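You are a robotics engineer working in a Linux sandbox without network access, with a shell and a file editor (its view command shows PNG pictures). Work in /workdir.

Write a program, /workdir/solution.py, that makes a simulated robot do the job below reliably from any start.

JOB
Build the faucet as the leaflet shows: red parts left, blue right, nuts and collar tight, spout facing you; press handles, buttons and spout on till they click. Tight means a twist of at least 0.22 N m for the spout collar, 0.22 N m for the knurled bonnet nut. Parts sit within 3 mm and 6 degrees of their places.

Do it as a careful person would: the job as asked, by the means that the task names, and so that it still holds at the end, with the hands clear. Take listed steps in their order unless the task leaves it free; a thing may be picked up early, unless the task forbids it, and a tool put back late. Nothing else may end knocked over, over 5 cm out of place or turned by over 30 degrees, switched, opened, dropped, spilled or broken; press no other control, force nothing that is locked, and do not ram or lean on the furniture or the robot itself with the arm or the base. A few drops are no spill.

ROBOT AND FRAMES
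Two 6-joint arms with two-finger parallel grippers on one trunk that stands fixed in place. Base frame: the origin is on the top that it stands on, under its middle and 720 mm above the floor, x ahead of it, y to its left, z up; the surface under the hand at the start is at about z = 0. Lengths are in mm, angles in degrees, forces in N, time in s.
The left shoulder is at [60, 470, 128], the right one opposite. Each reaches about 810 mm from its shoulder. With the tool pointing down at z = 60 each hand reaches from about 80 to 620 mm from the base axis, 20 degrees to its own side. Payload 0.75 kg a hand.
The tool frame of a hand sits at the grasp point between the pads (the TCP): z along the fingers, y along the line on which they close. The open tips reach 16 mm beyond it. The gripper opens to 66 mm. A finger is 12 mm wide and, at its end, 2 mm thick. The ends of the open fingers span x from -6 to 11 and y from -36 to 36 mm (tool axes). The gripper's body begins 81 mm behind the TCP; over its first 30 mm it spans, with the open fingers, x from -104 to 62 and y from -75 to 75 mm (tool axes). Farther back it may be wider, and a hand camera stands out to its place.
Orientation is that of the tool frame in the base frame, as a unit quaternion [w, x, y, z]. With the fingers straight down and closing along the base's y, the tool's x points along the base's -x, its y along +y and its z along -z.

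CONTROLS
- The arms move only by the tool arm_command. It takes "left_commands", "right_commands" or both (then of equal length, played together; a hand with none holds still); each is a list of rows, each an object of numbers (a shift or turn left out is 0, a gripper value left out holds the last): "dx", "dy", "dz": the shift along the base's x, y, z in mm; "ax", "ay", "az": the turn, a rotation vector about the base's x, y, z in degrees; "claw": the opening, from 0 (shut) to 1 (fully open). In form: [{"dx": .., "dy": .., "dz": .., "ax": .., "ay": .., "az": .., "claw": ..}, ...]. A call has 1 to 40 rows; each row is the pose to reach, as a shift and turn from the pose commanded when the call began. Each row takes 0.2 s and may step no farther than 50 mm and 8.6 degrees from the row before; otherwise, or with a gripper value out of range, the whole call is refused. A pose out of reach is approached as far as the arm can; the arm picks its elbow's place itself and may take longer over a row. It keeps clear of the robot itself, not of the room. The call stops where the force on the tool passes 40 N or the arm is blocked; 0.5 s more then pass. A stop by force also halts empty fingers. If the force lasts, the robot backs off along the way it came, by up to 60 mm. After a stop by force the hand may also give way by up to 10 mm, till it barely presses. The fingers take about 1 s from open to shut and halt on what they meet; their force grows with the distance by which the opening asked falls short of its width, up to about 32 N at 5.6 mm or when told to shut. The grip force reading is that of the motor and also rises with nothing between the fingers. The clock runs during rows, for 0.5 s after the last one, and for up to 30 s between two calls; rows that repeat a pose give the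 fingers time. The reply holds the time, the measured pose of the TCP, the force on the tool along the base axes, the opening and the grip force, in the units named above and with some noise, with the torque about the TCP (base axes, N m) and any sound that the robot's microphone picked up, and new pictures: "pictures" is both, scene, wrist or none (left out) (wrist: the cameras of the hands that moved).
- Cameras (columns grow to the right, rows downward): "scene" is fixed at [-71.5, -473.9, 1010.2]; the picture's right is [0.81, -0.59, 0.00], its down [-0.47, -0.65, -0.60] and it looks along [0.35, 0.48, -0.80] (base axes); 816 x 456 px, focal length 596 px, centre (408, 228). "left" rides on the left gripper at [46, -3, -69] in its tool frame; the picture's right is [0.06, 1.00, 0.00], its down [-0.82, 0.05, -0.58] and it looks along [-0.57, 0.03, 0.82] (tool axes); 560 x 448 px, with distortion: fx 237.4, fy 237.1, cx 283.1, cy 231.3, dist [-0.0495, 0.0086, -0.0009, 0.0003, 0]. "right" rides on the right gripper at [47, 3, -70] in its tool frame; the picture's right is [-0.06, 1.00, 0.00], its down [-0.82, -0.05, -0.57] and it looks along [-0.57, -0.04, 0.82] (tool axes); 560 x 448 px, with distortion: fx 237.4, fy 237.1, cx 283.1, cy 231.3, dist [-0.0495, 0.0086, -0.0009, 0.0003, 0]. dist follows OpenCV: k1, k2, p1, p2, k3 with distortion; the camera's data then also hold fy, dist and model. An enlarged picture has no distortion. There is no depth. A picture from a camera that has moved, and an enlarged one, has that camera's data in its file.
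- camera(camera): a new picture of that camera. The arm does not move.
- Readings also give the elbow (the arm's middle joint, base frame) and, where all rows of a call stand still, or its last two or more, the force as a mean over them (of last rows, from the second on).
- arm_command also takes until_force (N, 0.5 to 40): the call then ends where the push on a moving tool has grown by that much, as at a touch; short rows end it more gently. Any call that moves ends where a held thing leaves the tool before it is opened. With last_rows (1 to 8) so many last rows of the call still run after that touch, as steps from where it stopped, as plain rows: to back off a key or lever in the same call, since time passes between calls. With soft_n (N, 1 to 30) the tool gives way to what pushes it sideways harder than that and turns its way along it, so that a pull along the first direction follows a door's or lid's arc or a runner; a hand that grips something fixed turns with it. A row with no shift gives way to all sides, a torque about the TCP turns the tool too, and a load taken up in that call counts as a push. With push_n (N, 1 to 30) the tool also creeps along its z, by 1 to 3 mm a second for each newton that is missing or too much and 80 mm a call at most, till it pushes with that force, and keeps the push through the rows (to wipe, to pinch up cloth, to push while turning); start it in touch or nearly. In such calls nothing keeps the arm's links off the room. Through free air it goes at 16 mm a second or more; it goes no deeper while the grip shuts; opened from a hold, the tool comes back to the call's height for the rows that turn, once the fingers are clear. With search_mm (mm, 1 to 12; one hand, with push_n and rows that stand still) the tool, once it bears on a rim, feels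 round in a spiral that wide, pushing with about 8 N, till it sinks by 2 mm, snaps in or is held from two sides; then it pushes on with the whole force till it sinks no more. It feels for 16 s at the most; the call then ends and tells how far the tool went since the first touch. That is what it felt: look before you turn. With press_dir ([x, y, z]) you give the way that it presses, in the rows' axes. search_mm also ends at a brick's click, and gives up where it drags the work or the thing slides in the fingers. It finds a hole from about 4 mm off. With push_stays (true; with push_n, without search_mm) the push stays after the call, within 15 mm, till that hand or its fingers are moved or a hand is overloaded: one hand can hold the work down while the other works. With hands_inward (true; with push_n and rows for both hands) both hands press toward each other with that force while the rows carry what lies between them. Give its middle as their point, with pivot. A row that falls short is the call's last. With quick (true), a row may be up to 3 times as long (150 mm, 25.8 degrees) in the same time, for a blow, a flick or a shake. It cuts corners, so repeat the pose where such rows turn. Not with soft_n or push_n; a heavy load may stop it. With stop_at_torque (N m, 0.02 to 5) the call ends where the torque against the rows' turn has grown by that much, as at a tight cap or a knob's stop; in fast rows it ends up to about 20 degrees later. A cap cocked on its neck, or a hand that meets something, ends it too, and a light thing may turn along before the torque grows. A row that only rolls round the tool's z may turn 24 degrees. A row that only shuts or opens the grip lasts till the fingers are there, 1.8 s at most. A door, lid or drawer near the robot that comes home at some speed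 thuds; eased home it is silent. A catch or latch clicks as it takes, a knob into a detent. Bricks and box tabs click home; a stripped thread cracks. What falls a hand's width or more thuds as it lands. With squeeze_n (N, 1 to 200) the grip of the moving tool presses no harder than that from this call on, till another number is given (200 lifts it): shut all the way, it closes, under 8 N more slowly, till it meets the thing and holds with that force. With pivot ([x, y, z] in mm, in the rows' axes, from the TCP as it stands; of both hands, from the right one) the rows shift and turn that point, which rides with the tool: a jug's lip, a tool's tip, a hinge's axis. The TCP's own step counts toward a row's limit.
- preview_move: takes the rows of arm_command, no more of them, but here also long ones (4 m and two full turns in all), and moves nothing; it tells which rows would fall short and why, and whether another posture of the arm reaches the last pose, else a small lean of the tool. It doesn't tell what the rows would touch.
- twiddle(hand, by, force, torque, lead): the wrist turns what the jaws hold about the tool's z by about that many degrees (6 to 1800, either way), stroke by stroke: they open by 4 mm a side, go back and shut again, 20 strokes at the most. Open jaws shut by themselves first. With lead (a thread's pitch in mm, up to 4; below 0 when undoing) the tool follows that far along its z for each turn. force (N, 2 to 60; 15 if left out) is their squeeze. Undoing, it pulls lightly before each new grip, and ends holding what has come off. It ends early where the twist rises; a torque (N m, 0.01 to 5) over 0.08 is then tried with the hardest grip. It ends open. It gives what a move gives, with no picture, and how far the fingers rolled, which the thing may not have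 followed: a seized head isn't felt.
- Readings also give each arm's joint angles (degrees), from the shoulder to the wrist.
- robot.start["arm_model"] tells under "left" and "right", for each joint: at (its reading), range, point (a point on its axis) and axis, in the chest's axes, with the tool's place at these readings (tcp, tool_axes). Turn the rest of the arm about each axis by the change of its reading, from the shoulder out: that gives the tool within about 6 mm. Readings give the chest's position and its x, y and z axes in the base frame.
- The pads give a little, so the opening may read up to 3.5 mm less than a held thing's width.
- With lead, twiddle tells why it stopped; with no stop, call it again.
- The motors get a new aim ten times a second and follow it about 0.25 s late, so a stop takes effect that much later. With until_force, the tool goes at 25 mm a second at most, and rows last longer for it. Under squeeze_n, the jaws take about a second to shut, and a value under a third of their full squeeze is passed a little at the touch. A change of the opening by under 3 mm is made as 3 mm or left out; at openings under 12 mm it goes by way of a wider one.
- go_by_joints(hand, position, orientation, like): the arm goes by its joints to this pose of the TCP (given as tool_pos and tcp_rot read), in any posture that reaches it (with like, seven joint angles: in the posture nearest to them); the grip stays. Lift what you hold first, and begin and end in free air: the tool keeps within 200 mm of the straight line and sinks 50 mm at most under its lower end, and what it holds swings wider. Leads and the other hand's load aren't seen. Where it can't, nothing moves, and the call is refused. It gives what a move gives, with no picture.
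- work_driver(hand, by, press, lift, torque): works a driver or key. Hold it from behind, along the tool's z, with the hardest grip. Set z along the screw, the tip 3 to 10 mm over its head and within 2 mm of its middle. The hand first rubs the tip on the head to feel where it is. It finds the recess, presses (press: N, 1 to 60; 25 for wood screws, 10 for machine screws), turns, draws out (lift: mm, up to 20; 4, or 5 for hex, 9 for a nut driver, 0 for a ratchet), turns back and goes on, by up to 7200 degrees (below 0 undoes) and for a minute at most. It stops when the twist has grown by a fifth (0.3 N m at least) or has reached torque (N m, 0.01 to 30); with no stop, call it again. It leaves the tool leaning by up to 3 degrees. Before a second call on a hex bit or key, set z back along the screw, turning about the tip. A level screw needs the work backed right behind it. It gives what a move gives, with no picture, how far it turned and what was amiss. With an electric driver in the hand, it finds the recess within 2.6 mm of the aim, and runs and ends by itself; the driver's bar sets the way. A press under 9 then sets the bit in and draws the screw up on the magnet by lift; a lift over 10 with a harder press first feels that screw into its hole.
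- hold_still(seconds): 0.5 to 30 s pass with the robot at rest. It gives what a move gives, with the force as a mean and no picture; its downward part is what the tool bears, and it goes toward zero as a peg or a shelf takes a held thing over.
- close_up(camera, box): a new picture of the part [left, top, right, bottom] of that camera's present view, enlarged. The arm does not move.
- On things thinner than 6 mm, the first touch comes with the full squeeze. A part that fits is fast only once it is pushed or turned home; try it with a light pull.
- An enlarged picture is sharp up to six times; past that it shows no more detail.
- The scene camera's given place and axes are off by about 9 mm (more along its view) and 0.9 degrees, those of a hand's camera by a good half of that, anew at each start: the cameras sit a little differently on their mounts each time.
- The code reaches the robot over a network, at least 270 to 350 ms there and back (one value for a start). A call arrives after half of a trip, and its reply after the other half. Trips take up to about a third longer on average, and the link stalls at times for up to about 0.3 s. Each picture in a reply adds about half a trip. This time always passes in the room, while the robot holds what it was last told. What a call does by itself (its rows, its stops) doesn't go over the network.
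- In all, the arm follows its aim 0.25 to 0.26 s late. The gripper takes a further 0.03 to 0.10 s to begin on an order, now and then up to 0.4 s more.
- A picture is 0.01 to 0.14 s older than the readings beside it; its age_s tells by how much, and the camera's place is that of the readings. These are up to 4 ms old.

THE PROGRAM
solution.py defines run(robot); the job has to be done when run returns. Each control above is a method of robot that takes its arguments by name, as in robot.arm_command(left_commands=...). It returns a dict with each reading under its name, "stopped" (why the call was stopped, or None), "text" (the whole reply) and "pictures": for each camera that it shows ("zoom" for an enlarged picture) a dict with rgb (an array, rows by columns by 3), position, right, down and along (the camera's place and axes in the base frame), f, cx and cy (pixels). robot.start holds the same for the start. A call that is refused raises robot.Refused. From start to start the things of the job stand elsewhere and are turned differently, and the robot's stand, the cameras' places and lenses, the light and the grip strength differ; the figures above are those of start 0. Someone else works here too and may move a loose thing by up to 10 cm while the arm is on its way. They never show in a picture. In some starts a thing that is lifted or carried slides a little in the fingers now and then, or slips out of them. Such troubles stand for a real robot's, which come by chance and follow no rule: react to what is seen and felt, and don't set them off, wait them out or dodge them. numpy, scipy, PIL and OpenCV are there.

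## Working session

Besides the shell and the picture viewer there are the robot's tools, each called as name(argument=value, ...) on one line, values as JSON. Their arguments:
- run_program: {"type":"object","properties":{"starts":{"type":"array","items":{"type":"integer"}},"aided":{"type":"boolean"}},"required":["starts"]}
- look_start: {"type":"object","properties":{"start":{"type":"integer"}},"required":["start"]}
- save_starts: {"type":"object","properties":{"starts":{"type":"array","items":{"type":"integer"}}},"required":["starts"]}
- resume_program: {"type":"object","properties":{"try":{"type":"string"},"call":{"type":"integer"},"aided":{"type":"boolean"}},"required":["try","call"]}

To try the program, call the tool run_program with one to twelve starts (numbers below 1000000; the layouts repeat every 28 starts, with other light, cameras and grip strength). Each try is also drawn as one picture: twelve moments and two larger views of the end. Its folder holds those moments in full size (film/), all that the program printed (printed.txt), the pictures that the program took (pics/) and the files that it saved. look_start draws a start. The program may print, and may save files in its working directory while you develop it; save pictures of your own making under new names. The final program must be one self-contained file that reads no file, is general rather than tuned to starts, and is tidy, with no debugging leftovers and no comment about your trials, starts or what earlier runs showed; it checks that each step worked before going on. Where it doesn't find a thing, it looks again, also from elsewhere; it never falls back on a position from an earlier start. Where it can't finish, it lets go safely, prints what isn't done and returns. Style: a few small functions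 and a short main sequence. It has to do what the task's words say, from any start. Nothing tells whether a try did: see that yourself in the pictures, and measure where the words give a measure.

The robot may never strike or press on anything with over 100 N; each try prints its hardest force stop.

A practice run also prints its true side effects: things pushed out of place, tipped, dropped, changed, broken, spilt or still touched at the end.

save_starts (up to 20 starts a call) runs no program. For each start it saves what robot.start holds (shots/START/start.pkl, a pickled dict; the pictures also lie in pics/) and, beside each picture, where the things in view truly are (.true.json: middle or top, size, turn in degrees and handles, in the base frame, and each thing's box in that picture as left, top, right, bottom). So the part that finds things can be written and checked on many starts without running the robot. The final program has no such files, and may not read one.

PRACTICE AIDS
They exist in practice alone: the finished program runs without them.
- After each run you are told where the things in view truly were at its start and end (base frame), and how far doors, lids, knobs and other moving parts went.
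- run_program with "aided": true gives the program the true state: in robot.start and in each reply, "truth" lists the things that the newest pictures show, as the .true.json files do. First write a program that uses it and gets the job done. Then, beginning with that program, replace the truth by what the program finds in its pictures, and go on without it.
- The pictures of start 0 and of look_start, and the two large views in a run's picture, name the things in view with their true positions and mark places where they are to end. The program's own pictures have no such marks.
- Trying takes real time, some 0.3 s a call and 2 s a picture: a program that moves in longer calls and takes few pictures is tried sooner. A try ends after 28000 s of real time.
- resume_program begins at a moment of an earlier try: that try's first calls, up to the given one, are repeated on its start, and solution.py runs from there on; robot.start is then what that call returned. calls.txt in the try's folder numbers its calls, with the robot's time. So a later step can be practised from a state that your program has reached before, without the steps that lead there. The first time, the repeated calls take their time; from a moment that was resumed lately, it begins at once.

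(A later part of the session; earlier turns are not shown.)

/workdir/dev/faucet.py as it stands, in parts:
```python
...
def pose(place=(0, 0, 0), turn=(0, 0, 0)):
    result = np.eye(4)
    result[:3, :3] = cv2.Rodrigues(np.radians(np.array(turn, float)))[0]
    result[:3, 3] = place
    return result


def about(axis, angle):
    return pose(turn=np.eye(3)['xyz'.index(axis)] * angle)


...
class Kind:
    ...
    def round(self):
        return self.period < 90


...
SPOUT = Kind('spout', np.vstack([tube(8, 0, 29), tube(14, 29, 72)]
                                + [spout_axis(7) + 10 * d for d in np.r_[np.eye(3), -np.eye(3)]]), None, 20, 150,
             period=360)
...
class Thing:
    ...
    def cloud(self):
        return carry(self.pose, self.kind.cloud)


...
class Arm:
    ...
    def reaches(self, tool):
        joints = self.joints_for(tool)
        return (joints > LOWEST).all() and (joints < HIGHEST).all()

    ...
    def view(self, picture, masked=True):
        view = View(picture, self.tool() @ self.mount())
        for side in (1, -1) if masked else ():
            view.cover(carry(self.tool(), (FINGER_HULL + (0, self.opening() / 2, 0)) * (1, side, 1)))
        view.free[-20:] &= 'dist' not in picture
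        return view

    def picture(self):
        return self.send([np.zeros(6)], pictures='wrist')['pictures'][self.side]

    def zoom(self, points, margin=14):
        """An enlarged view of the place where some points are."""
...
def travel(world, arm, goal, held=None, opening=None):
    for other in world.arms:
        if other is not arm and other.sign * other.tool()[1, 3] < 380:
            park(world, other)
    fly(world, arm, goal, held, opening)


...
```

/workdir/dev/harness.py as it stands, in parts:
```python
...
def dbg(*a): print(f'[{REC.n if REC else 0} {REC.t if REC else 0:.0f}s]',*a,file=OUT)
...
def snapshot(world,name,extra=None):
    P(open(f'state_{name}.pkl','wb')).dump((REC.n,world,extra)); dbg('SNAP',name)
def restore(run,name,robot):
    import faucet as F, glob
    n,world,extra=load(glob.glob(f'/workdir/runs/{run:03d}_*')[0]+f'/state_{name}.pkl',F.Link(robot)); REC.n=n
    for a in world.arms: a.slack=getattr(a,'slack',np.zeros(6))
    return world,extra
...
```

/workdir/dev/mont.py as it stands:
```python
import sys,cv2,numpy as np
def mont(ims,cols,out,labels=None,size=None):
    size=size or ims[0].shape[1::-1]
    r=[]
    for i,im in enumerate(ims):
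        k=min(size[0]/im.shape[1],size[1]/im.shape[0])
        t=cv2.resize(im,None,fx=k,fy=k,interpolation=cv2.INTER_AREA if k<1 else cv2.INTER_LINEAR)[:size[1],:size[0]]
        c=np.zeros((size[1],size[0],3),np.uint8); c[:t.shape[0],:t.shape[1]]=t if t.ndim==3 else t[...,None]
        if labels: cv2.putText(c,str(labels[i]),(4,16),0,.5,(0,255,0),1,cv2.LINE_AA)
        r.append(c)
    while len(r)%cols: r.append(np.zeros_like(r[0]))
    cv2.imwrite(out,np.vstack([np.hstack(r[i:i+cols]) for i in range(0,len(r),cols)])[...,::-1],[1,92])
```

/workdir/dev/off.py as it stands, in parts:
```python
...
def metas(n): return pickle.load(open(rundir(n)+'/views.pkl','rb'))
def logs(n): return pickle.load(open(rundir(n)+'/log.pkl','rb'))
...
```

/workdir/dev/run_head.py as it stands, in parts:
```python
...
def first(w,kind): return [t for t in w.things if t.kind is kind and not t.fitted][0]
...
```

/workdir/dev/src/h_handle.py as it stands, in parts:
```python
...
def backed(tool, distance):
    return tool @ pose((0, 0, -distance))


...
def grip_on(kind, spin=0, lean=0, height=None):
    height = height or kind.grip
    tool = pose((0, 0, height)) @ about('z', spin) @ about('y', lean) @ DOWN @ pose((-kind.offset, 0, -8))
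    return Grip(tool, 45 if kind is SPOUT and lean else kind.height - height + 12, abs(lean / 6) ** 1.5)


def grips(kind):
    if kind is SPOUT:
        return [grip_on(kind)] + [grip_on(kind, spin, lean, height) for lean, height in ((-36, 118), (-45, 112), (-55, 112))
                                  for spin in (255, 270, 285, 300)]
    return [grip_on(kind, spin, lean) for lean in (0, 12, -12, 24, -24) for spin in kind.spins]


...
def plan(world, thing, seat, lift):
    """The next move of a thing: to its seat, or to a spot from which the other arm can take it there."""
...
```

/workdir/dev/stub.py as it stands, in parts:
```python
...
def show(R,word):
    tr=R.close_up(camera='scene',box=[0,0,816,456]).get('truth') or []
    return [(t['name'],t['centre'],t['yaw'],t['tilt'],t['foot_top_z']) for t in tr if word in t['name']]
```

```bash
cd /workdir && cat dev/src/h_handle.py dev/run_mech.py dev/run_head.py
```

```text
# ---------------------------------------------------------------- picking and placing

@dataclass
class Grip:
    """The tool's pose in a thing's frame, how far the hand backs off to be clear of it, and a cost."""
    tool: np.ndarray
    depth: float
    cost: float


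@dataclass
class Move:
    cost: float
    arm: Arm = None
    grip: Grip = None
    source: np.ndarray = None
    goal: np.ndarray = None


def backed(tool, distance):
    return tool @ pose((0, 0, -distance))


def open_width(kind):
    return min(kind.width + 24, FULL_OPENING)


def grip_on(kind, spin=0, lean=0, height=None):
    height = height or kind.grip
    tool = pose((0, 0, height)) @ about('z', spin) @ about('y', lean) @ DOWN @ pose((-kind.offset, 0, -8))
    return Grip(tool, 45 if kind is SPOUT and lean else kind.height - height + 12, abs(lean / 6) ** 1.5)


def grips(kind):
    if kind is SPOUT:
        return [grip_on(kind)] + [grip_on(kind, spin, lean, height) for lean, height in ((-36, 118), (-45, 112), (-55, 112))
                                  for spin in (255, 270, 285, 300)]
    return [grip_on(kind, spin, lean) for lean in (0, 12, -12, 24, -24) for spin in kind.spins]


def awkwardness(arm, obstacles, tool, opening):
    """A cost for a pose of the hand: high near obstacles and near the ends of the wrist's range."""
    points, joints = arm.body(tool, opening), arm.joints_for(tool)
    gaps = np.minimum(obstacles.query(points, distance_upper_bound=45)[0], points[:, 2] + 3)
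    return (np.exp(-gaps / 3) + 0.02 * np.exp(-gaps / 15)).sum() + (joints[5] / 200) ** 2 + abs(joints[3]) / 100


def best_turn(arm, obstacles, kind, frame, grip, lift):
    """The cost of the handiest of the turns that a thing allows, and its frame turned so."""
    best = np.inf, frame
    for angle in range(0, 360, kind.period):
        turned = frame @ about('z', angle)
        tools = turned @ grip.tool, backed(turned @ grip.tool, grip.depth + 25), raised(turned @ grip.tool, lift)
        if all(map(arm.reaches, tools)):
            cost = sum(awkwardness(arm, obstacles, tool, open_width(kind)) for tool in tools[:2])
            best = min(best, (cost, turned), key=lambda option: option[0])
    return best


def best_move(world, obstacles, kind, source, goal, lift):
    best = Move(np.inf)
    for grip, arm in itertools.product(grips(kind), world.arms):
        if grip.cost < best.cost:
            (first, start), (second, end) = (best_turn(arm, obstacles, kind, *place) for place in
                                             ((source, grip, 45), (goal, grip, lift)))
            best = min(best, Move(grip.cost + first + second, arm, grip, start, end), key=lambda move: move.cost)
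    return best


def free_spots(obstacles, kind):
    """Places on the table between the arms, those with most room round them first."""
    spots = []
    for x, y, angle in grid(range(120, 440, 20), range(-100, 101, 20), [0] if kind.round else range(0, kind.period, 15)):
        frame = pose((x, y, 0), (0, 0, angle))
        room = clearance(obstacles, carry(frame, kind.cloud[::3]), 60)
        if room > 15:
            spots.append((room - np.hypot(x - 60, 470 + abs(y)) / 4, frame))
    return [frame for _, frame in sorted(spots, key=lambda spot: -spot[0])]


def plan(world, thing, seat, lift):
    """The next move of a thing: to its seat, or to a spot from which the other arm can take it there."""
    obstacles, kind = world.obstacles([thing]), thing.kind
    best = best_move(world, obstacles, kind, thing.pose, seat, lift)
    direct = best.cost
    for spot in free_spots(obstacles, kind)[:8] if direct > 12 else ():
        move = best_move(world, obstacles, kind, thing.pose, spot, 30)
        move.cost += 6 + best_move(world, obstacles, kind, spot, seat, lift).cost
        best = min(best, move, key=lambda move: move.cost)
    if best.cost == np.inf:
        raise Trouble(f'no way to move the {kind.name}')
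    return best, best.cost == direct


def measure(arm, thing, spread):
    """Fits a thing's pose in an enlarged picture; the spread is along and about its own axes."""
    view = arm.zoom(thing.cloud(), 14 + 2 * max(spread[:2]))
    guess = seek(view, thing.kind.edges, thing.pose, spread)
    return Fit(view, thing.kind.edges, guess, np.add(spread, 0.01))


def measure_held(arm, thing, hold):
    """The thing's pose in the tool's frame, by a look at it between the fingers."""
    thing.pose = arm.tool() @ hold
    fit = measure(arm, thing, (2, 2, 2, 0.2, 0.2, 0 if thing.kind.round else 1))
    return inv(arm.tool()) @ fit.pose


def pick(world, thing, move):
    arm, kind, grip, depth, thing.pose = move.arm, thing.kind, move.grip.tool, move.grip.depth, move.source
    for _ in range(3):
        travel(world, arm, backed(thing.pose @ grip, depth + 25), opening=open_width(kind))
        fit = measure(arm, thing, (5, 5, 0.5, 0.3, 0.3, 0 if kind.round else 3))
        if fit.share < 0.4:
            raise Trouble(f'the {kind.name} is not where it was seen')
        shift, thing.pose = norm(fit.pose[:3, 3] - thing.pose[:3, 3]), fit.pose
        if shift < 15:
            break
    tool = thing.pose @ grip
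    arm.settle(backed(tool, depth + 24), backed(tool, depth))
    arm.slide(backed(tool, 5), 6)
    arm.slide(tool, 2)
    arm.set_opening(0)
    hold = inv(arm.tool()) @ thing.pose
    arm.slide(raised(arm.tool(), 30), 10)
    return measure_held(arm, thing, hold)


def hover(world, arm, thing, hold, place):
    """Brings a held thing to just over a place."""
    thing.pose = arm.tool() @ hold
    travel(world, arm, raised(place, 28) @ inv(hold), thing)
    hold = measure_held(arm, thing, hold)
    arm.settle(raised(place, 25) @ inv(hold), raised(place, 4) @ inv(hold))
    return hold


def let_go(arm, thing, depth=40):
    arm.set_opening(open_width(thing.kind))
    arm.slide(backed(arm.tool(), depth + 25), 8)


def set_down(world, arm, thing, hold, spot):
    hold = hover(world, arm, thing, hold, spot)
    arm.send([np.zeros(6)] * 6, push_n=2, press_dir=[0, 0, -1])
    thing.pose = moved(spot, difference(arm.tool() @ hold, spot) * (1, 1, 0, 0, 0, 1))
    let_go(arm, thing)
def tail(r): return [l for l in r['text'].split('\n') if not l.startswith(('left','right','chest','time'))]
def feel(w,arm,hold,push=8,search=4,rows=3):
    r=arm.send([np.zeros(6)]*rows,push_n=push,search_mm=search,press_dir=[0,0,-1]); dbg('feel',push,rel(w,arm.tool()@hold),st(arm),tail(r))
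def tw(w,arm,hold,**k):
    j=arm.joints(); r=arm.link('twiddle',hand=arm.side,**k); dbg('twiddle',j,arm.joints(),rel(w,arm.tool()@hold)[:3],st(arm),tail(r)); return r
def bring(w,thing,seat,entry):
    while 1:
        t=time.time(); move,direct=plan(w,thing,seat,entry+30); arm=move.arm
        dbg('PLAN',thing.kind.name,arm.side,direct,'cost %.1f'%move.cost,'lean %.0f'%(180-tilt(move.grip)),move.goal[:3,3],'%.1fs'%(time.time()-t))
        H.TAG[0]=thing.kind.name
        hold=pick(w,thing,move); dbg('picked',st(arm),difference(hold,inv(move.grip)))
        if direct: break
        set_down(w,arm,thing,hold,move.goal); dbg('set down',difference(thing.pose,move.goal),stub.show(H.REC,thing.kind.name.split()[-1]))
    hold=hover(w,arm,thing,hold,raised(move.goal,entry)); dbg('over',rel(w,arm.tool()@hold),difference(hold,inv(move.grip)),st(arm))
    return arm,hold,move.goal
def look(w,arm,seat,h=70): arm.zoom(carry(seat,tube(30,0,h)))

_mh=F.measure_held
def mh(arm,thing,hold):
    dbg('   held fit',difference(_mh(arm,thing,hold),hold)); H.VIEWS[-1].update(kind=thing.kind.name,guess=arm.tool()@hold,held=True); return hold
F.measure_held=mh
_st=F.Arm.settle
def stl(s,a,b,*k):
    n=H.REC.n; _st(s,a,b,*k); dbg('   settle',H.REC.n-n,difference(s.tool(),b))
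F.Arm.settle=stl
def push(w,arm,hold,n,rows=3,**k):
    t=H.REC.t; r=arm.send([np.zeros(6)]*rows,push_n=n,press_dir=[0,0,-1],**k); dbg('push',n,'%.1fs'%(H.REC.t-t),rel(w,arm.tool()@hold),st(arm),r.get(arm.side+'_mean force'),tail(r)); return rel(w,arm.tool()@hold)[2]
def insert(w,arm,hold,seat,entry):
    z0=rel(w,seat)[2]
    if push(w,arm,hold,4)>z0+entry-3: feel(w,arm,hold)
def screw(w,arm,hold):
    for i in range(4):
        r=tw(w,arm,hold,by=1080,force=15,torque=0.32,lead=1.5); dbg(stub.show(H.REC,'nut'))
        if r['stopped']: break

_sl=F.Arm.slide
def sl(s,g,*a,**k):
    t=s.tool(); r=_sl(s,g,*a,**k); dbg('      slide',difference(g,t)[:3],'miss',difference(s.tool(),g)); return r
F.Arm.slide=sl
def lower(w,arm,hold,seat,stop=0):
    for i in range(12):
        h=(inv(seat)@arm.tool()@hold)[2,3]
        if h<stop+1.5: return True
        aim=max(h-9,stop-1); arm.slide(raised(seat,aim)@inv(hold),3); h2=(inv(seat)@arm.tool()@hold)[2,3]; dbg('  lower',h,aim,h2,st(arm))
        if h2-aim>3: return False
import sys; sys.path.insert(0,'/workdir/dev')
import harness as H, faucet as F, numpy as np, traceback, time, stub
from harness import dbg
from faucet import *
def first(w,kind): return [t for t in w.things if t.kind is kind and not t.fitted][0]
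def rel(w,T): return difference(inv(w.slab)@T,pose())
def st(arm): return f"open {arm.opening():.1f} gf {float(arm.reading('grasp_force')):.1f} F {arm.reading('force')} M {arm.reading('moment')}"
def say(r): return r['text'].split('left_tool_pos')[0].replace('\n',' | ')[:400]
def run(robot):
    R=H.attach(F,robot); t0=time.time()
    try: main(R)
    except Exception: dbg(traceback.format_exc())
    dbg('real',time.time()-t0); H.finish()
```

```bash
cd /workdir && cat dev/harness.py dev/stub.py dev/off.py dev/sheet.py dev/build.py; cat dev/py
```

```text
"""Logging harness (development only)."""
import sys, pickle, time, builtins, traceback, copy, os
import numpy as np
np.set_printoptions(precision=2,suppress=True,linewidth=190)
OUT=None
class Rec:
    def __init__(s,robot,n0=0):
        s._r=robot; s.n=n0; s.start=robot.start; s.Refused=robot.Refused; s.log=[]; s.truth={}; s.t=0; s.lastpic=None
    def __getattr__(s,name):
        f=getattr(s._r,name)
        def g(**kw):
            s.n+=1; r=f(**kw); s.t=r.get('time',s.t)
            s.log.append((s.n,name,kw,{k:v for k,v in r.items() if k!='pictures'}))
            if r.get('stopped'): dbg('  STOP',name,r['stopped'])
            return r
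        return g
REC=None; VIEWS=[]; TAG=['']
def dbg(*a): print(f'[{REC.n if REC else 0} {REC.t if REC else 0:.0f}s]',*a,file=OUT)
def attach(F,robot,n0=0):
    global REC,OUT
    OUT=open('dbg.txt','a',buffering=1)
    REC=Rec(robot,n0)
    old=F.Arm.view
    def view(s,picture,masked=True):
        v=old(s,picture,masked)
        if masked:
            import cv2
            os.makedirs('v',exist_ok=True); i=len(VIEWS)
            meta=dict(i=i,n=REC.n,tag=TAG[0],side=s.side,joints=s.joints(),tool=s.tool(),error=s.error.copy(),opening=s.opening(),eye=v.eye,truth=REC.log[-1][3].get('truth'),pic={k:x for k,x in picture.items() if k!='rgb'})
            cv2.imwrite(f'v/{i}.png',picture['rgb'][...,::-1]); VIEWS.append(meta); v.index=i
        return v
    F.Arm.view=view
    oldfit=F.Fit.__init__
    def fit(s,view,model,guess,*a,**k):
        oldfit(s,view,model,guess,*a,**k)
        dbg('   fit v',getattr(view,'index','-'),getattr(model,'__name__',''),'share %.2f'%s.share,s.count,'at',s.pose[:3,3],'moved',F.difference(s.pose,guess))
    F.Fit.__init__=fit
    return REC
class P(pickle.Pickler):
    def persistent_id(s,o):
        import faucet as F
        if isinstance(o,F.Kind): return ('kind',o.name)
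        if isinstance(o,F.Link): return ('link','')
def load(path,link=None):
    import faucet as F
    class U(pickle.Unpickler):
        def persistent_load(s,p): return link if p[0]=='link' else [k for k in vars(F).values() if isinstance(k,F.Kind) and k.name==p[1]][0]
    return U(open(path,'rb')).load()
def snapshot(world,name,extra=None):
    P(open(f'state_{name}.pkl','wb')).dump((REC.n,world,extra)); dbg('SNAP',name)
def restore(run,name,robot):
    import faucet as F, glob
    n,world,extra=load(glob.glob(f'/workdir/runs/{run:03d}_*')[0]+f'/state_{name}.pkl',F.Link(robot)); REC.n=n
    for a in world.arms: a.slack=getattr(a,'slack',np.zeros(6))
    return world,extra
def finish():
    pickle.dump(REC.log,open('log.pkl','wb')); pickle.dump(VIEWS,open('views.pkl','wb'))
import faucet as F, numpy as np, glob, json, os
from faucet import *
NAMES={'faucet deck plate':PLATE,'spout collar':COLLAR,'knurled bonnet nut':NUT,'handle dome':DOME,'cross handle':HANDLE,'red valve cartridge':RED_CARTRIDGE,'blue valve cartridge':BLUE_CARTRIDGE,'red index button':RED_BUTTON,'blue index button':BLUE_BUTTON,'gooseneck spout':SPOUT,'faucet parts block':BLOCK,'leaflet':LEAFLET}
def things_from(truths):
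    out=[]
    for t in truths:
        k=NAMES.get(t['name']); c=np.array(t['centre'])
        if k is None: continue
        T=pose((c[0],c[1],t['foot_top_z'][0]),(0,0,t['yaw'] if k.spins or k in(BLOCK,LEAFLET,SPOUT) else 0))
        if k is LEAFLET: T=T@about('z',90)@pose((-96,0,0))
        if k is BLOCK: T=T@about('z',90)
        if k is SPOUT: T=T@about('z',-90)@pose((-55,0,0))
        if not any(o.kind is k and norm(o.pose[:2,3]-T[:2,3])<15 for o in out): out.append(Thing(k,T))
    return out
def all_truth(R): return [t for l in R.log for t in (l[3].get('truth') or [])]+list(R.start.get('truth') or [])
def show(R,word):
    tr=R.close_up(camera='scene',box=[0,0,816,456]).get('truth') or []
    return [(t['name'],t['centre'],t['yaw'],t['tilt'],t['foot_top_z']) for t in tr if word in t['name']]
"""offline helpers"""
import sys,pickle,time; sys.path.insert(0,'/workdir/dev')
import numpy as np, cv2, build
build_src=build.source(); open('/workdir/dev/faucet.py','w').write(build_src)
import faucet as F
from faucet import *
from mont import mont
np.set_printoptions(precision=2,suppress=True,linewidth=190)
import glob
def rundir(n): return glob.glob(f'/workdir/runs/{int(n):03d}_*')[0]
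def metas(n): return pickle.load(open(rundir(n)+'/views.pkl','rb'))
def logs(n): return pickle.load(open(rundir(n)+'/log.pkl','rb'))
def state(n,name):
    import harness
    return harness.load(rundir(n)+f'/state_{name}.pkl')[1]
def getview(n,m,arm=None):
    p=dict(m['pic']); p['rgb']=cv2.imread(f"{rundir(n)}/v/{m['i']}.png")[...,::-1]
    tool=arm.tool(m['joints']) if arm else m['tool']
    v=View(p,tool@arm.mount() if arm else m['eye']); v.tool=tool
    for s in(1,-1): v.cover(carry(tool,(FINGER_HULL+(0,m['opening']/2,0))*(1,s,1)))
    if 'dist' in p: v.free[-20:]=0
    return v
def draw(v,model,T,im=None,reach=3):
    im=v.rgb.astype(np.uint8).copy() if im is None else im; rows,px,n=v.trace(model,T); off,ok,seen=find_edges(v,rows,px,n,reach)
    for u,k,o,g,s in zip(px,n,off,ok,seen):
        c=(0,255,0) if g and abs(o)<1 else (255,255,0) if g else (255,0,255) if s else (90,90,255)
        if abs(u).max()<2000: cv2.line(im,tuple(int(x) for x in np.round(u*16)),tuple(int(x) for x in np.round((u+2.5*k)*16)),c,1,cv2.LINE_AA,4)
    return im
"""sheet.py RUN [first last] : montage of the views of a run"""
from off import *
n=int(sys.argv[1]); M=metas(n)
sel=[int(a) for a in sys.argv[2].split(',')] if len(sys.argv)>2 and ',' in sys.argv[2] else range(int(sys.argv[2]),min(int(sys.argv[3]),len(M))) if len(sys.argv)>3 else range(len(M))
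ims=[cv2.imread(f"{rundir(n)}/v/{i}.png")[...,::-1] for i in sel]
c=4 if len(ims)>6 else 3 if len(ims)>4 else 2
mont(ims,c,'/workdir/out/s.jpg',[f"{i} {M[i]['tag']}" for i in sel],(400,320) if c==4 else (520,416))
import glob
def source(): return ''.join(open(f).read() for f in sorted(glob.glob('/workdir/dev/src/*.py')))
if __name__=='__main__': open('/workdir/dev/faucet.py','w').write(source())
#!/bin/bash
PYTHONPATH=/workdir/dev:$PYTHONPATH exec python3 "$@"
```

```bash
cd /workdir && cat /tmp/body.py; tail -30 runs/022_start0/dbg.txt; cat dev/tab.py; dev/py dev/tab.py | head -60
```

```text
def main(R):
    w,_=H.restore(19,'domes',R); R.n=364
    t=[t for t in w.things if t.kind is HANDLE and t.pose[0,3]<300][0]
    arm,hold,seat=bring(w,t,w.slab@pose((0,100,44)),24)
    lower(w,arm,hold,seat); dbg(stub.show(R,'cross')); look(w,arm,seat,40)
    H.snapshot(w,'handle_on',(arm.side,hold,seat))
    feel(w,arm,hold,10,3); dbg(stub.show(R,'cross'))
    for n in (15,22,30):
        push(w,arm,hold,n,15); dbg(stub.show(R,'cross'))
    let_go(arm,t); t.pose=seat; t.fitted=True; dbg(stub.show(R,'cross')); look(w,arm,seat,40)
    H.snapshot(w,'handle')
    t=first(w,RED_BUTTON)
    arm,hold,seat=bring(w,t,w.slab@pose((0,100,67)),11)
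    lower(w,arm,hold,seat); dbg(stub.show(R,'button')); look(w,arm,seat,20)
    H.snapshot(w,'button_on',(arm.side,hold,seat))
    feel(w,arm,hold,10,3); dbg(stub.show(R,'button'))
    for n in (15,22):
        push(w,arm,hold,n,15); dbg(stub.show(R,'button'))
    let_go(arm,t); t.pose=seat; t.fitted=True; dbg(stub.show(R,'button')); look(w,arm,seat,20)
    H.snapshot(w,'button')
[415 1366s] set down [0.9  0.32 0.   0.   0.   0.19] [('red index button', [143.0, 19.0, 9.0], 168.0, 0, [0.0, 19.0]), ('blue index button', [451.0, -247.0, 9.0], -62.0, 0, [0.0, 19.0])]
[415 1366s] PLAN red button left True cost 2.0 lean 0 [281.03 162.17 117.  ] 0.4s
[418 1378s]    fit v 8 <lambda> share 0.67 22 at [139.73  20.26   2.15] moved [ 0.2  -0.18 -0.03  0.01 -0.   -0.  ]
[421 1384s]    settle 3 [ 1.1  -0.42  0.25 -0.01  0.04  0.2 ]
[422 1385s]       slide [-1.14  0.42 -6.25] miss [-0.28  0.76  0.47  0.08  0.05  0.21]
[423 1386s]       slide [ 0.25 -0.77 -5.47] miss [-0.81  0.05 -0.86 -0.21 -0.01 -0.08]
[425 1390s]       slide [ 0.  0. 30.] miss [ 0.15 -1.76 -2.7   0.4   0.1   0.14]
[426 1390s]    fit v 9 <lambda> share 0.88 15 at [137.18  20.06  32.12] moved [-0.13  0.12  0.36 -0.   -0.01  0.  ]
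[426 1390s]    held fit [ 3.03 -0.14 -2.62  0.59 -0.07 -0.  ]
[426 1390s] picked open 19.3 gf 32.2 F [ 0.2 -0.7 -6.2] M [-0.24 -0.02  0.  ] [-1.76  0.31 -2.07 -0.22 -0.08 -0.59]
[428 1394s]    fit v 10 <lambda> share 0.76 13 at [278.71 160.96 164.1 ] moved [-0.27  0.15  0.63 -0.   -0.    0.  ]
[428 1394s]    held fit [ 3.21 -0.15 -2.91  0.11  0.19 -0.  ]
[431 1399s]    settle 3 [ 0.63 -0.8   1.34 -0.33 -0.51 -0.15]
[431 1399s] over [  0.85  99.05  83.32  -0.12  -0.61 -45.15] [-1.76  0.31 -2.07 -0.22 -0.08 -0.59] open 19.3 gf 31.8 F [ 1.4 -0.2  3.9] M [ 0.24  0.07 -0.09]
[432 1401s]       slide [-0.63  0.8  -9.02] miss [ 0.06 -0.11  1.11 -0.32 -0.02 -0.05]
[432 1401s]   lower 16.32075678417433 7.320756784174328 8.427879174154082 open 19.3 gf 31.9 F [ 2.2 -1.2  8.5] M [ 0.33  0.09 -0.05]
[433 1403s]       slide [-0.06  0.11 -9.01] miss [ 0.36 -0.12  7.6  -0.44 -0.35  0.1 ]
[433 1403s]   lower 8.427879174154082 -0.5721208258459178 7.007944440515303 open 19.3 gf 32.1 F [-1.8  3.6 18.8] M [ 0.26  0.19 -0.06]
[434 1403s] [('red index button', [285.0, 160.0, 132.0], 153.0, 0, [123.0, 141.0]), ('blue index button', [451.0, -247.0, 9.0], -62.0, 0, [0.0, 19.0])]
[435 1403s] SNAP button_on
[436 1421s] feel 10 [  1.04  99.54  72.74   0.11  -1.   -45.35] open 19.3 gf 31.9 F [-4.6  8.6 11.5] M [-0.05 -0.27 -0.01] ['the left tool went since the first touch: [0.0, -0.1, -0.8]']
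[437 1421s] [('red index button', [285.0, 160.0, 132.0], 147.0, 0, [123.0, 141.0]), ('blue index button', [451.0, -247.0, 9.0], -62.0, 0, [0.0, 19.0])]
[438 1425s] push 15 4.3s [  1.19  99.32  72.24  -0.01  -0.8  -44.5 ] open 19.3 gf 31.7 F [-2.2  7.2 15.8] M [ 0.   -0.04 -0.01] [-2.27, 6.47, 18.48] []
[439 1425s] [('red index button', [285.0, 160.0, 132.0], 147.0, 0, [123.0, 141.0]), ('blue index button', [451.0, -247.0, 9.0], -62.0, 0, [0.0, 19.0])]
[440 1430s] push 22 4.4s [  1.55  99.    71.3   -0.17  -1.06 -44.4 ] open 19.3 gf 32.0 F [-0.5  2.8 26.1] M [ 0.44  0.3  -0.04] [-0.25, 4.0, 25.63] []
[441 1430s] [('red index button', [285.0, 160.0, 132.0], 147.0, 0, [123.0, 141.0]), ('blue index button', [451.0, -247.0, 9.0], -62.0, 0, [0.0, 19.0])]
[443 1434s]       slide [-0.47  0.45 35.99] miss [ -4.01  -1.69 -10.4    0.87   0.86  -0.45]
[444 1434s] [('red index button', [285.0, 160.0, 132.0], 147.0, 0, [123.0, 141.0]), ('blue index button', [451.0, -247.0, 9.0], -62.0, 0, [0.0, 19.0])]
[445 1434s] SNAP button
[445 1434s] real 89.65071630477905
import json,pickle
short={'faucet deck plate':'plate','red valve cartridge':'Rc','blue valve cartridge':'Bc','handle dome':'dome','spout collar':'col','knurled bonnet nut':'nut','cross handle':'X','blue index button':'Bb','red index button':'Rb','gooseneck spout':'sp','faucet parts block':'blk','leaflet':'leaf'}
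for s in range(28):
    t=json.load(open(f'shots/{s}/pics/000_scene.true.json'))['things']
    d=pickle.load(open(f'shots/{s}/start.pkl','rb'))
    t.sort(key=lambda x:short.get(x['name'],x['name']))
    print(s,' '.join(f"{short.get(x['name'],x['name'])}({x['centre'][0]:.0f},{x['centre'][1]:.0f},{x['foot_top_z'][0]:.0f}" +(f",y{x['yaw']:.0f}" if short.get(x['name']) in('plate','sp','blk','leaf') else '')+(f",T{x['tilt']:.0f}" if x['tilt'] else '')+')'+('' if 'box' in x else '*') for x in t))
0 Bb(451,-247,0) Bc(179,49,0) Rc(285,-239,12) X(514,-337,0) X(170,-38,0) blk(275,-236,0,y-121) col(446,408,0) dome(17,174,0) dome(42,336,0) leaf(617,107,0,y-92) nut(410,571,0) nut(295,464,0) plate(337,312,0,y7) sp(318,-328,10,y-31,T2)
1 Bb(166,-591,0) Bc(188,-376,0) Rb(411,-276,0)* Rc(171,-252,0) X(488,-489,0) X(267,-626,0) blk(310,-391,0,y-94) col(429,24,0) dome(126,229,0) dome(157,65,0) leaf(583,-7,0,y-87) nut(336,145,0) nut(414,200,0) plate(339,391,0,y-3) sp(391,-453,10,y-4,T2)
2 Bb(131,-268,0) Bc(356,-435,0) Rb(256,-334,0) Rc(141,-65,0) X(39,-290,0) X(372,-106,0) blk(294,-241,0,y-81) col(376,147,0)* dome(109,-8,0) dome(495,430,0) leaf(542,38,0,y-90) nut(297,416,0) nut(388,362,0) plate(86,259,0,y168) sp(387,-282,10,y9,T2)
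3 Bc(191,-542,0) Rc(381,-338,0) X(207,-671,0) X(301,-674,0) blk(347,-540,0,y-88) col(364,185,0) dome(78,-196,0) dome(147,59,0) leaf(578,-190,0,y-91) nut(238,176,0) nut(486,265,0) plate(391,-118,0,y-97) sp(434,-593,10,y2,T2)
4 Bb(161,-265,0) Bc(360,-254,0) Rb(453,-412,0) Rc(168,-352,0) X(443,-750,0) X(127,-635,0) blk(380,-529,0,y-99) col(452,35,0) dome(259,122,0) dome(441,-190,0) leaf(607,-195,0,y-91) nut(98,161,0) nut(384,177,0) plate(261,-8,0,y-10) sp(455,-598,10,y-9,T2)
5 Bb(350,52,0) Bc(426,-229,0) Rb(305,-367,0) Rc(218,-248,0) X(77,-91,0) X(391,-18,0) blk(262,-181,0,y-88) col(453,463,0) dome(358,474,0) dome(392,173,0) nut(225,470,0) nut(303,605,0) plate(63,209,0,y-112) sp(348,-235,10,y2,T2)
6 Bc(286,-418,0) Rb(480,-172,0)* Rc(152,-172,0) X(452,-66,0) X(196,-357,0) blk(317,-218,0,y-88) col(558,352,0) dome(450,55,0) dome(161,198,0) nut(220,464,0) nut(383,451,0) plate(328,343,0,y-1) sp(405,-271,10,y2,T2)
7 Bb(163,-360,0) Bc(229,-396,0) Rb(456,-182,0) Rc(283,-397,0) X(93,-260,0) X(434,-58,0) blk(320,-210,0,y-90) col(484,322,0) dome(422,129,0) dome(216,572,0) leaf(624,102,0,y-90) nut(238,498,0) nut(510,384,0) plate(257,357,0,y11) sp(405,-266,10,y0,T2)
8 Bb(488,-354,0) Bc(287,-404,0) Rb(177,-407,0)* Rc(449,-288,0) X(480,-511,0) X(405,-32,0)* blk(274,-311,0,y-88) col(519,308,0) dome(453,115,0) dome(61,130,0) leaf(615,0,0,y-89) nut(146,303,0) nut(450,376,0)* plate(338,230,0,y-180) sp(360,-364,10,y2,T2)
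9 Bb(426,-390,0) Bc(293,-372,0) Rb(202,-135,0) Rc(357,-131,0) X(32,-191,0) X(493,-201,0) blk(315,-225,0,y-85) col(387,483,0) dome(271,554,0) dome(446,388,0) leaf(623,102,0,y-90) nut(210,444,0) nut(472,541,0) plate(276,284,0,y6) sp(404,-274,10,y5,T2)
10 Bb(149,-343,0)* Bc(466,-370,0) Rb(289,-225,0)* Rc(399,-124,0) X(258,-420,0) X(336,-519,0) blk(321,-308,0,y-89) col(429,271,0) dome(405,77,0) dome(389,-39,0)* leaf(587,-106,0,y-84) nut(190,430,0) nut(375,358,0) plate(230,282,0,y-178) sp(407,-363,10,y1,T2)
11 Bb(318,-232,0) Bc(386,-335,0) Rb(339,-189,0) Rc(425,-326,0) X(170,-636,0) X(76,-284,0) blk(294,-462,0,y-80) col(386,229,0) dome(105,280,0) dome(109,-22,0) leaf(566,-251,0,y-90) nut(53,130,0) nut(218,157,0) plate(329,41,0,y-11) sp(387,-503,10,y10,T2)
12 Bb(360,-530,0)* Bc(298,-597,0) Rb(389,-503,0,T180)* Rc(220,-464,-4,T90) X(113,-309,0) X(451,-633,0) blk(368,-411,0,y-79) col(405,194,0) dome(494,288,0) dome(118,229,0) leaf(558,-47,0,y-92) nut(300,278,0) nut(242,372,0) plate(226,105,0,y5) sp(462,-449,10,y11,T2)
13 Bb(210,-578,0) Bc(232,-438,0) Rb(242,-707,0) Rc(188,-331,0) X(324,-663,0) blk(320,-510,0,y-90) col(480,169,0) dome(275,121,0) dome(125,-138,0) leaf(558,-297,0,y-91) nut(209,272,0) nut(391,201,0) plate(301,42,0,y-1) sp(405,-566,10,y0,T2)
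14 Bb(261,-235,0) Bc(155,-200,0) Rb(417,25,12) Rc(189,-147,0) X(383,-549,0) X(441,-152,0) blk(366,-339,0,y-80) col(257,240,0) dome(466,437,0) dome(34,298,0) leaf(625,-116,0,y-91) nut(206,378,0) nut(395,313,0) plate(436,73,0,y-89) sp(459,-380,10,y10,T2)
15 Bb(403,-187,0)* Bc(169,-102,0) Rb(149,-150,0)* Rc(143,-348,0) X(366,-495,0) X(495,-304,0) blk(311,-311,0,y-94) col(454,253,0) dome(99,156,0) dome(497,397,0) leaf(609,10,0,y-90) nut(298,423,0) nut(287,266,0) plate(415,38,0,y99) sp(392,-372,10,y-4,T2)
16 Bb(476,-361,0) Bc(487,-223,0) Rb(170,-146,0) Rc(181,-495,0) X(411,-125,0) X(263,-482,0) blk(269,-363,0,y-90) col(472,9,0) dome(349,130,0) dome(149,-71,0) leaf(622,-72,0,y-90) nut(247,364,0) nut(350,203,0) plate(147,170,0,y69) sp(354,-418,10,y0,T2)
17 Bb(342,-583,0) Bc(424,-239,0) Rb(379,-625,0) Rc(144,-568,0) X(211,-607,0) X(485,-425,0) blk(319,-445,0,y-90) col(431,154,0)* dome(309,227,0) dome(406,-152,0) leaf(611,-120,0,y-90) nut(183,201,0) nut(521,192,0) plate(347,60,0,y-1) sp(404,-500,10,y0,T2)
18 Bb(147,-568,0)* Bc(192,-379,0) Rb(387,-304,0) Rc(331,-434,0) X(453,-393,0) blk(302,-545,0,y-106) col(473,78,0) dome(452,-97,0) dome(463,188,0) leaf(613,-250,0,y-88) nut(217,275,0) nut(292,224,0) plate(278,60,0,y-134) sp(368,-622,10,y-16,T2)
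19 Bb(459,-411,0) Bc(446,-238,0) Rb(145,-306,0) Rc(257,-504,0) X(94,-119,0) X(537,-296,0) blk(307,-327,0,y-91) col(385,280,0) dome(506,318,0) dome(101,150,0) leaf(600,6,0,y-96) nut(312,325,0) nut(244,442,0) plate(415,82,0,y95) sp(390,-385,10,y-1,T2)
20 Bb(159,-88,0) Bc(456,-163,0) Rb(288,-69,-4,T90) Rc(302,-231,0) X(182,-280,0) X(299,-400,0) col(435,435,0) dome(373,157,0) dome(210,658,0) leaf(546,141,0,y-95) nut(215,486,0) nut(335,511,0) plate(235,317,0,y-4) sp(369,-193,10,y3,T2)
21 Bb(322,-229,0)* Bc(314,-406,0) Rb(468,-29,0) Rc(135,18,0) X(397,-492,0) X(238,-515,0) blk(320,-310,0,y-90) col(508,327,0) dome(407,-43,0) dome(64,132,0) leaf(626,6,0,y-91) nut(116,348,0) nut(221,410,0) plate(368,204,0,y-17) sp(405,-366,10,y0,T2)
22 Bb(282,-324,0) Bc(221,-605,0) Rb(403,-320,0) Rc(169,-549,0) X(176,-151,0) X(327,-634,0) blk(356,-419,0,y-82) col(448,206,0) dome(309,137,0) dome(271,259,0) leaf(599,-97,0,y-97) nut(123,202,0) nut(245,388,0) plate(421,-8,0,y-88) sp(448,-462,10,y8,T2)
23 Bb(316,-342,0) Bc(409,-367,0) Rb(440,38,0) Rc(408,-31,0) X(217,-317,0) X(559,-257,0) blk(273,-211,0,y-89) col(388,432,0) dome(362,554,0) dome(115,135,0) leaf(595,57,0,y-91) nut(213,475,0) nut(298,435,0) plate(353,322,0,y0) sp(359,-265,10,y1,T2)
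24 Bb(269,-441,0) Bc(181,-519,0) Rb(474,-264,0) Rc(281,-551,0)* X(136,-133,0) X(124,-324,0) blk(347,-348,0,y-91) col(539,278,0) dome(114,301,0) dome(426,-66,0) leaf(602,-83,0,y-91) nut(266,278,0) nut(377,351,0) plate(299,167,0,y165) sp(432,-405,10,y-1,T2)
25 Bb(265,-641,0) Bc(326,-538,0) Rb(150,-155,0) Rc(188,-226,0) X(355,-651,0) X(73,-227,0) blk(348,-434,0,y-94) col(499,94,0) dome(402,-221,0) dome(67,130,0) nut(174,152,0) nut(216,225,0) plate(292,36,0,y-12) sp(429,-496,10,y-4,T2)
26 Bb(321,-491,0) Bc(454,-236,0) Rb(349,-319,12) Rc(199,-115,0) X(248,-490,0) X(78,-126,0) blk(323,-352,0,y-94) col(540,248,0)* dome(176,216,0) dome(268,239,0) leaf(613,-40,0,y-90) nut(337,378,0) nut(340,471,0) plate(426,179,0,y90) sp(404,-414,10,y-4,T2)
27 Bb(504,-477,0) Bc(275,-563,0) Rc(361,-296,0) X(129,-631,0) X(336,-754,0) blk(323,-496,0,y-89) col(444,31,0) dome(117,-78,0) dome(163,11,0) leaf(564,-221,0,y-89) nut(243,248,0) nut(344,124,0) plate(426,225,0,y-91) sp(408,-551,10,y1,T2)
```

View /workdir/start0/pics/000_scene.png

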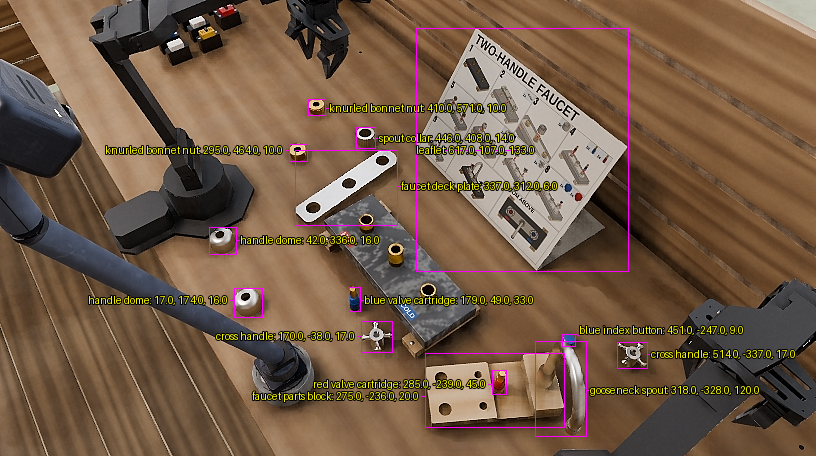

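```bash
cd /workdir && sed -i 's/tilt(move.grip)/tilt(move.grip.tool)/; s/inv(move.grip))/inv(move.grip.tool))/g' dev/run_mech.py && python3 - <<'E'
import re
p='/workdir/dev/src/h_handle.py'; s=open(p).read()
old=s[s.index("        return [grip_on(kind)] + [grip_on"):s.index("    return [grip_on(kind, spin, lean) for lean in (0, 12")]
new='''        sides = ((285, -36, 118), (300, -36, 118), (270, -45, 112), (285, -45, 112), (255, -55, 112), (270, -55, 112))
        return [grip_on(kind)] + [grip_on(kind, *side) for side in sides]
'''
open(p,'w').write(s.replace(old,new))
E
python3 dev/build.py
cat > /tmp/body.py <<'E'
def main(R):
    w,_=H.restore(22,'button',R)
    t=first(w,SPOUT); dbg(t.pose, stub.show(R,'goose'))
    t.pose=pose((348,-275.5,10),(0,0,-121)); t.pose=about('z',0.42)@t.pose
    seat=w.slab@pose((0,0,11),(0,0,180))
    move,direct=plan(w,t,seat,60); arm=move.arm
    dbg('PLAN',arm.side,direct,move.cost,move.grip.tool,move.goal)
    H.TAG[0]='spout'
    for g in (move.grip,grips(SPOUT)[0],grips(SPOUT)[3]):
      for back in (120,70,45):
        tool=backed(t.pose@g.tool,back if g.depth==45 else back+30)
        if not arm.reaches(tool): dbg('no reach'); continue
        travel(w,arm,tool,opening=44)
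        arm.view(arm.picture()); arm.zoom(t.cloud())
    H.snapshot(w,'spoutlooks')
E
cat dev/run_head.py dev/run_mech.py /tmp/body.py > solution.py
```

```text
(no output)
```

resume_program(try="022_start0", call=445, aided=true)

```text
start 0: the program ran to its end; ended at 1459 s after 11 calls; force stops 0; side effects: none; picture: runs/023_start0/film.png
truly, at the start (base frame, mm): faucet deck plate middle [337.0, 312.0, 6.0], turned 7.0 degrees; red valve cartridge middle [285.0, -239.0, 45.0], turned -23.0 degrees; handle dome middle [17.0, 174.0, 16.0], turned -166.0 degrees; blue valve cartridge middle [179.0, 49.0, 33.0], turned -166.0 degrees; handle dome middle [42.0, 336.0, 16.0], turned 7.0 degrees; spout collar middle [446.0, 408.0, 14.0], turned -158.0 degrees; knurled bonnet nut middle [410.0, 571.0, 10.0], turned 143.0 degrees; cross handle middle [514.0, -337.0, 17.0], turned -85.0 degrees; knurled bonnet nut middle [295.0, 464.0, 10.0], turned -134.0 degrees; cross handle middle [170.0, -38.0, 17.0], turned 60.0 degrees; blue index button middle [451.0, -247.0, 9.0], turned -62.0 degrees; gooseneck spout middle [318.0, -328.0, 120.0], turned -31.0 degrees; faucet parts block middle [275.0, -236.0, 20.0], turned -121.0 degrees; leaflet middle [617.0, 107.0, 133.0], turned -92.0 degrees
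truly, at the end (base frame, mm): faucet deck plate middle [284.0, 60.0, 56.0], turned -90.0 degrees; red valve cartridge middle [285.0, 160.0, 85.0], turned -33.0 degrees; handle dome middle [286.0, 160.0, 78.0], turned -122.0 degrees; blue valve cartridge middle [285.0, -41.0, 85.0], turned -159.0 degrees; handle dome middle [285.0, -40.0, 82.0], turned -180.0 degrees; spout collar middle [285.0, 60.0, 76.0], turned 4.0 degrees; red index button middle [285.0, 160.0, 132.0], turned 147.0 degrees; cross handle middle [285.0, 160.0, 113.0], turned 89.0 degrees; blue index button middle [451.0, -247.0, 9.0], turned -62.0 degrees; gooseneck spout middle [318.0, -328.0, 120.0], turned -31.0 degrees; faucet parts block middle [275.0, -236.0, 20.0], turned -121.0 degrees
```

```bash
cd /workdir && cat runs/023_start0/dbg.txt; dev/py dev/sheet.py 23
```

```text
[446 0s] [[  -0.52    0.86    0.    346.33]
 [  -0.86   -0.52    0.   -280.86]
 [   0.      0.      1.     10.  ]
 [   0.      0.      0.      1.  ]] [('gooseneck spout', [318.0, -328.0, 120.0], -31.0, 2, [10.0, 230.0])]
[446 0s] PLAN right True 16.94154898910302 [[ -0.21   0.97   0.15  -0.48]
 [  0.78   0.26  -0.57   1.81]
 [ -0.59   0.    -0.81 126.53]
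 [  0.     0.     0.     1.  ]] [[ -1.     0.01   0.   281.75]
 [ -0.01  -1.     0.    62.17]
 [  0.     0.     1.    61.  ]
 [  0.     0.     0.     1.  ]]
[446 0s] no reach
[456 1458s] Traceback (most recent call last):
  File "solution.py", line 11, in run
    try: main(R)
         ~~~~^^^
  File "solution.py", line 71, in main
    travel(w,arm,tool,opening=44)
    ~~~~~~^^^^^^^^^^^^^^^^^^^^^^^
  File "/workdir/dev/faucet.py", line 634, in travel
    fly(world, arm, goal, held, opening)
    ~~~^^^^^^^^^^^^^^^^^^^^^^^^^^^^^^^^^
  File "/workdir/dev/faucet.py", line 620, in fly
    arm.follow(max(choices, key=lambda choice: choice[0])[1][1:], 32 if held is None else 28, opening)
    ~~~~~~~~~~^^^^^^^^^^^^^^^^^^^^^^^^^^^^^^^^^^^^^^^^^^^^^^^^^^^^^^^^^^^^^^^^^^^^^^^^^^^^^^^^^^^^^^^^
  File "/workdir/dev/faucet.py", line 522, in follow
    reply = self.steer(stops[first:first + 26], opening)
  File "/workdir/dev/faucet.py", line 498, in steer
    reply = self.send(rows, opening, **options)
  File "/workdir/dev/faucet.py", line 490, in send
    return self.link('arm_command', **{f'{self.side}_commands': rows}, **options)
           ~~~~~~~~~^^^^^^^^^^^^^^^^^^^^^^^^^^^^^^^^^^^^^^^^^^^^^^^^^^^^^^^^^^^^^
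  File "/workdir/dev/faucet.py", line 429, in __call__
    raise Trouble(f'{control} was refused: {refusal}') from None
faucet.Trouble: arm_command was refused: row 1 steps farther than a row can; nothing moved

[456 1458s] real 13.880284070968628
```

View /workdir/out/s.jpg

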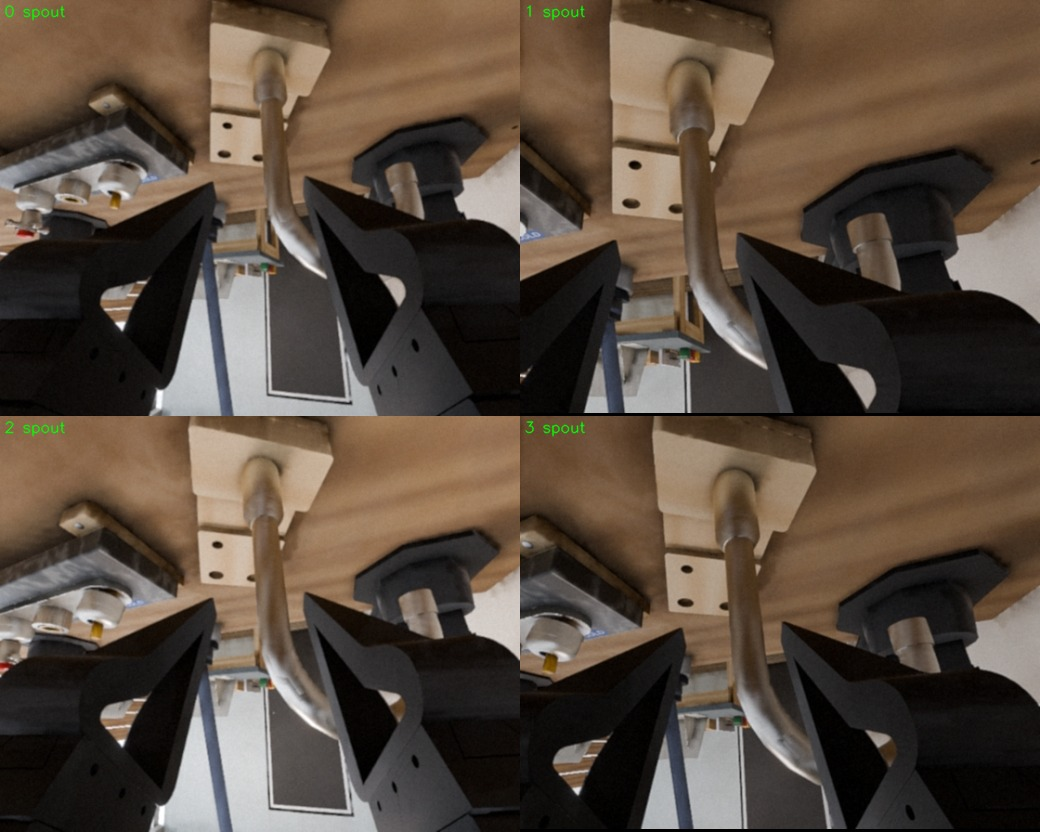

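```bash
cd /workdir && cat > /tmp/a.py <<'E'
from off import *
for n,name,kw,r in logs(23):
    rows=kw.get('right_commands') or kw.get('left_commands') or []
    print(n,name,len(rows),{k:round(v,1) for k,v in rows[-1].items()} if rows else '',r.get('right_joint angles'),r.get('right_tool_pos'),r.get('stopped'),[l for l in r['text'].split('\n') if not l.startswith(('left','right','chest','time'))][:2])
E
dev/py /tmp/a.py; tail -5 runs/023_start0/calls.txt | cut -c1-300
```

```text
446 close_up 0  None None None ['1.00 times; it has an f, cx and cy of its own']
447 arm_command 13 {'dx': 66.8, 'dy': 294.5, 'dz': 176.9, 'ax': 0.1, 'ay': -0.4, 'az': 44.0} [3.0, -10.2, 0.0, 74.6, 2.5, 115.0, 2.8] [337.2, -447.6, 363.7] None []
448 arm_command 26 {'dx': 60.1, 'dy': 151.1, 'dz': -157.3, 'ax': 45.0, 'ay': -6.9, 'az': 146.7, 'claw': 0.7} [16.8, 22.1, 0.0, 70.9, 21.7, 116.2, -132.2] [395.9, -299.2, 206.1] None []
449 arm_command 2 {'dx': -3.4, 'dy': 11.1, 'dz': -10.3, 'ax': 6.8, 'ay': -1.6, 'az': 9.6, 'claw': 0.7} [18.2, 22.6, 0.0, 71.8, 22.5, 114.5, -143.6] [393.5, -287.2, 198.2] None []
450 arm_command 1 {'dx': 0.0, 'dy': 0.0, 'dz': 0.0, 'ax': 0.0, 'ay': 0.0, 'az': 0.0} [18.2, 22.6, 0.0, 71.8, 22.5, 114.4, -143.7] [393.6, -287.1, 197.9] None []
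451 close_up 0  None None None ['1.32 times; it has an f, cx and cy of its own']
452 arm_command 1 {'dx': -19.3, 'dy': 0.8, 'dz': -17.3, 'ax': -0.7, 'ay': 0.3, 'az': -0.2, 'claw': 0.7} [19.4, 20.7, 0.0, 79.7, 22.0, 109.7, -144.2] [375.1, -283.9, 174.2] None []
453 arm_command 1 {'dx': 0.0, 'dy': 0.0, 'dz': 0.0, 'ax': 0.0, 'ay': 0.0, 'az': 0.0} [19.4, 20.6, 0.0, 80.1, 22.0, 109.5, -144.3] [374.0, -284.5, 172.8] None []
454 close_up 0  None None None ['1.09 times; it has an f, cx and cy of its own']
455 arm_command 26 {'dx': -14.9, 'dy': 14.6, 'dz': 179.1, 'ax': -57.9, 'ay': 9.3, 'az': -99.2, 'claw': 0.7} [19.4, 24.3, 0.0, 58.3, 28.7, 125.5, -133.6] [390.7, -270.6, 259.4] None []
451 1451.2 s close_up
452 1452.5 s arm_command
453 1453.5 s arm_command
454 1454.0 s close_up
455 1458.1 s arm_command
```

```bash
cd /workdir && cat > /tmp/a.py <<'E'
from off import *
for n in range(14,24):
    try: M=metas(n)
    except Exception as e: print(n,'none'); continue
    print(n,' '.join(f"{m['i']}:{m['tag'][:9].replace(' ','_')}{'*' if m.get('held') else ''}" for m in M))
E
dev/py /tmp/a.py; cat dev/mont.py; dev/py dev/sheet.py 22 0 12
```

```text
14 0:pick_deck 1:held 2:held 3:over 4:over 5:over 6:pick_coll 7:held 8:held 9:over 10:over
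15 0:pick_deck 1:held 2:held 3:over 4:over 5:over 6:pick_coll 7:held 8:held 9:over 10:over
16 0: 1: 2: 3:
17 0:red_cartr 1:red_cartr 2:red_cartr 3:red_cartr
18 0:red_cartr 1:red_cartr* 2:red_cartr* 3:red_cartr 4:red_cartr* 5:red_cartr* 6:red_cartr 7:red_cartr 8:blue_cart 9:blue_cart* 10:blue_cart* 11:blue_cart 12:blue_cart 13:nut 14:nut* 15:nut* 16:nut 17:nut
19 0: 1:nut 2:nut* 3:nut* 4:nut 5:dome 6:dome* 7:dome* 8:dome 9:dome 10:dome* 11:dome* 12:dome
20 0: 1: 2: 3:
21 0: 1: 2:
22 0:handle 1:handle* 2:handle* 3:handle 4:handle 5:red_butto 6:red_butto* 7:red_butto* 8:red_butto 9:red_butto* 10:red_butto* 11:red_butto 12:red_butto
23 0:spout 1:spout 2:spout 3:spout
import sys,cv2,numpy as np
def mont(ims,cols,out,labels=None,size=None):
    size=size or ims[0].shape[1::-1]
    r=[]
    for i,im in enumerate(ims):
        k=min(size[0]/im.shape[1],size[1]/im.shape[0])
        t=cv2.resize(im,None,fx=k,fy=k,interpolation=cv2.INTER_AREA if k<1 else cv2.INTER_LINEAR)[:size[1],:size[0]]
        c=np.zeros((size[1],size[0],3),np.uint8); c[:t.shape[0],:t.shape[1]]=t if t.ndim==3 else t[...,None]
        if labels: cv2.putText(c,str(labels[i]),(4,16),0,.5,(0,255,0),1,cv2.LINE_AA)
        r.append(c)
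    while len(r)%cols: r.append(np.zeros_like(r[0]))
    cv2.imwrite(out,np.vstack([np.hstack(r[i:i+cols]) for i in range(0,len(r),cols)])[...,::-1],[1,92])
```

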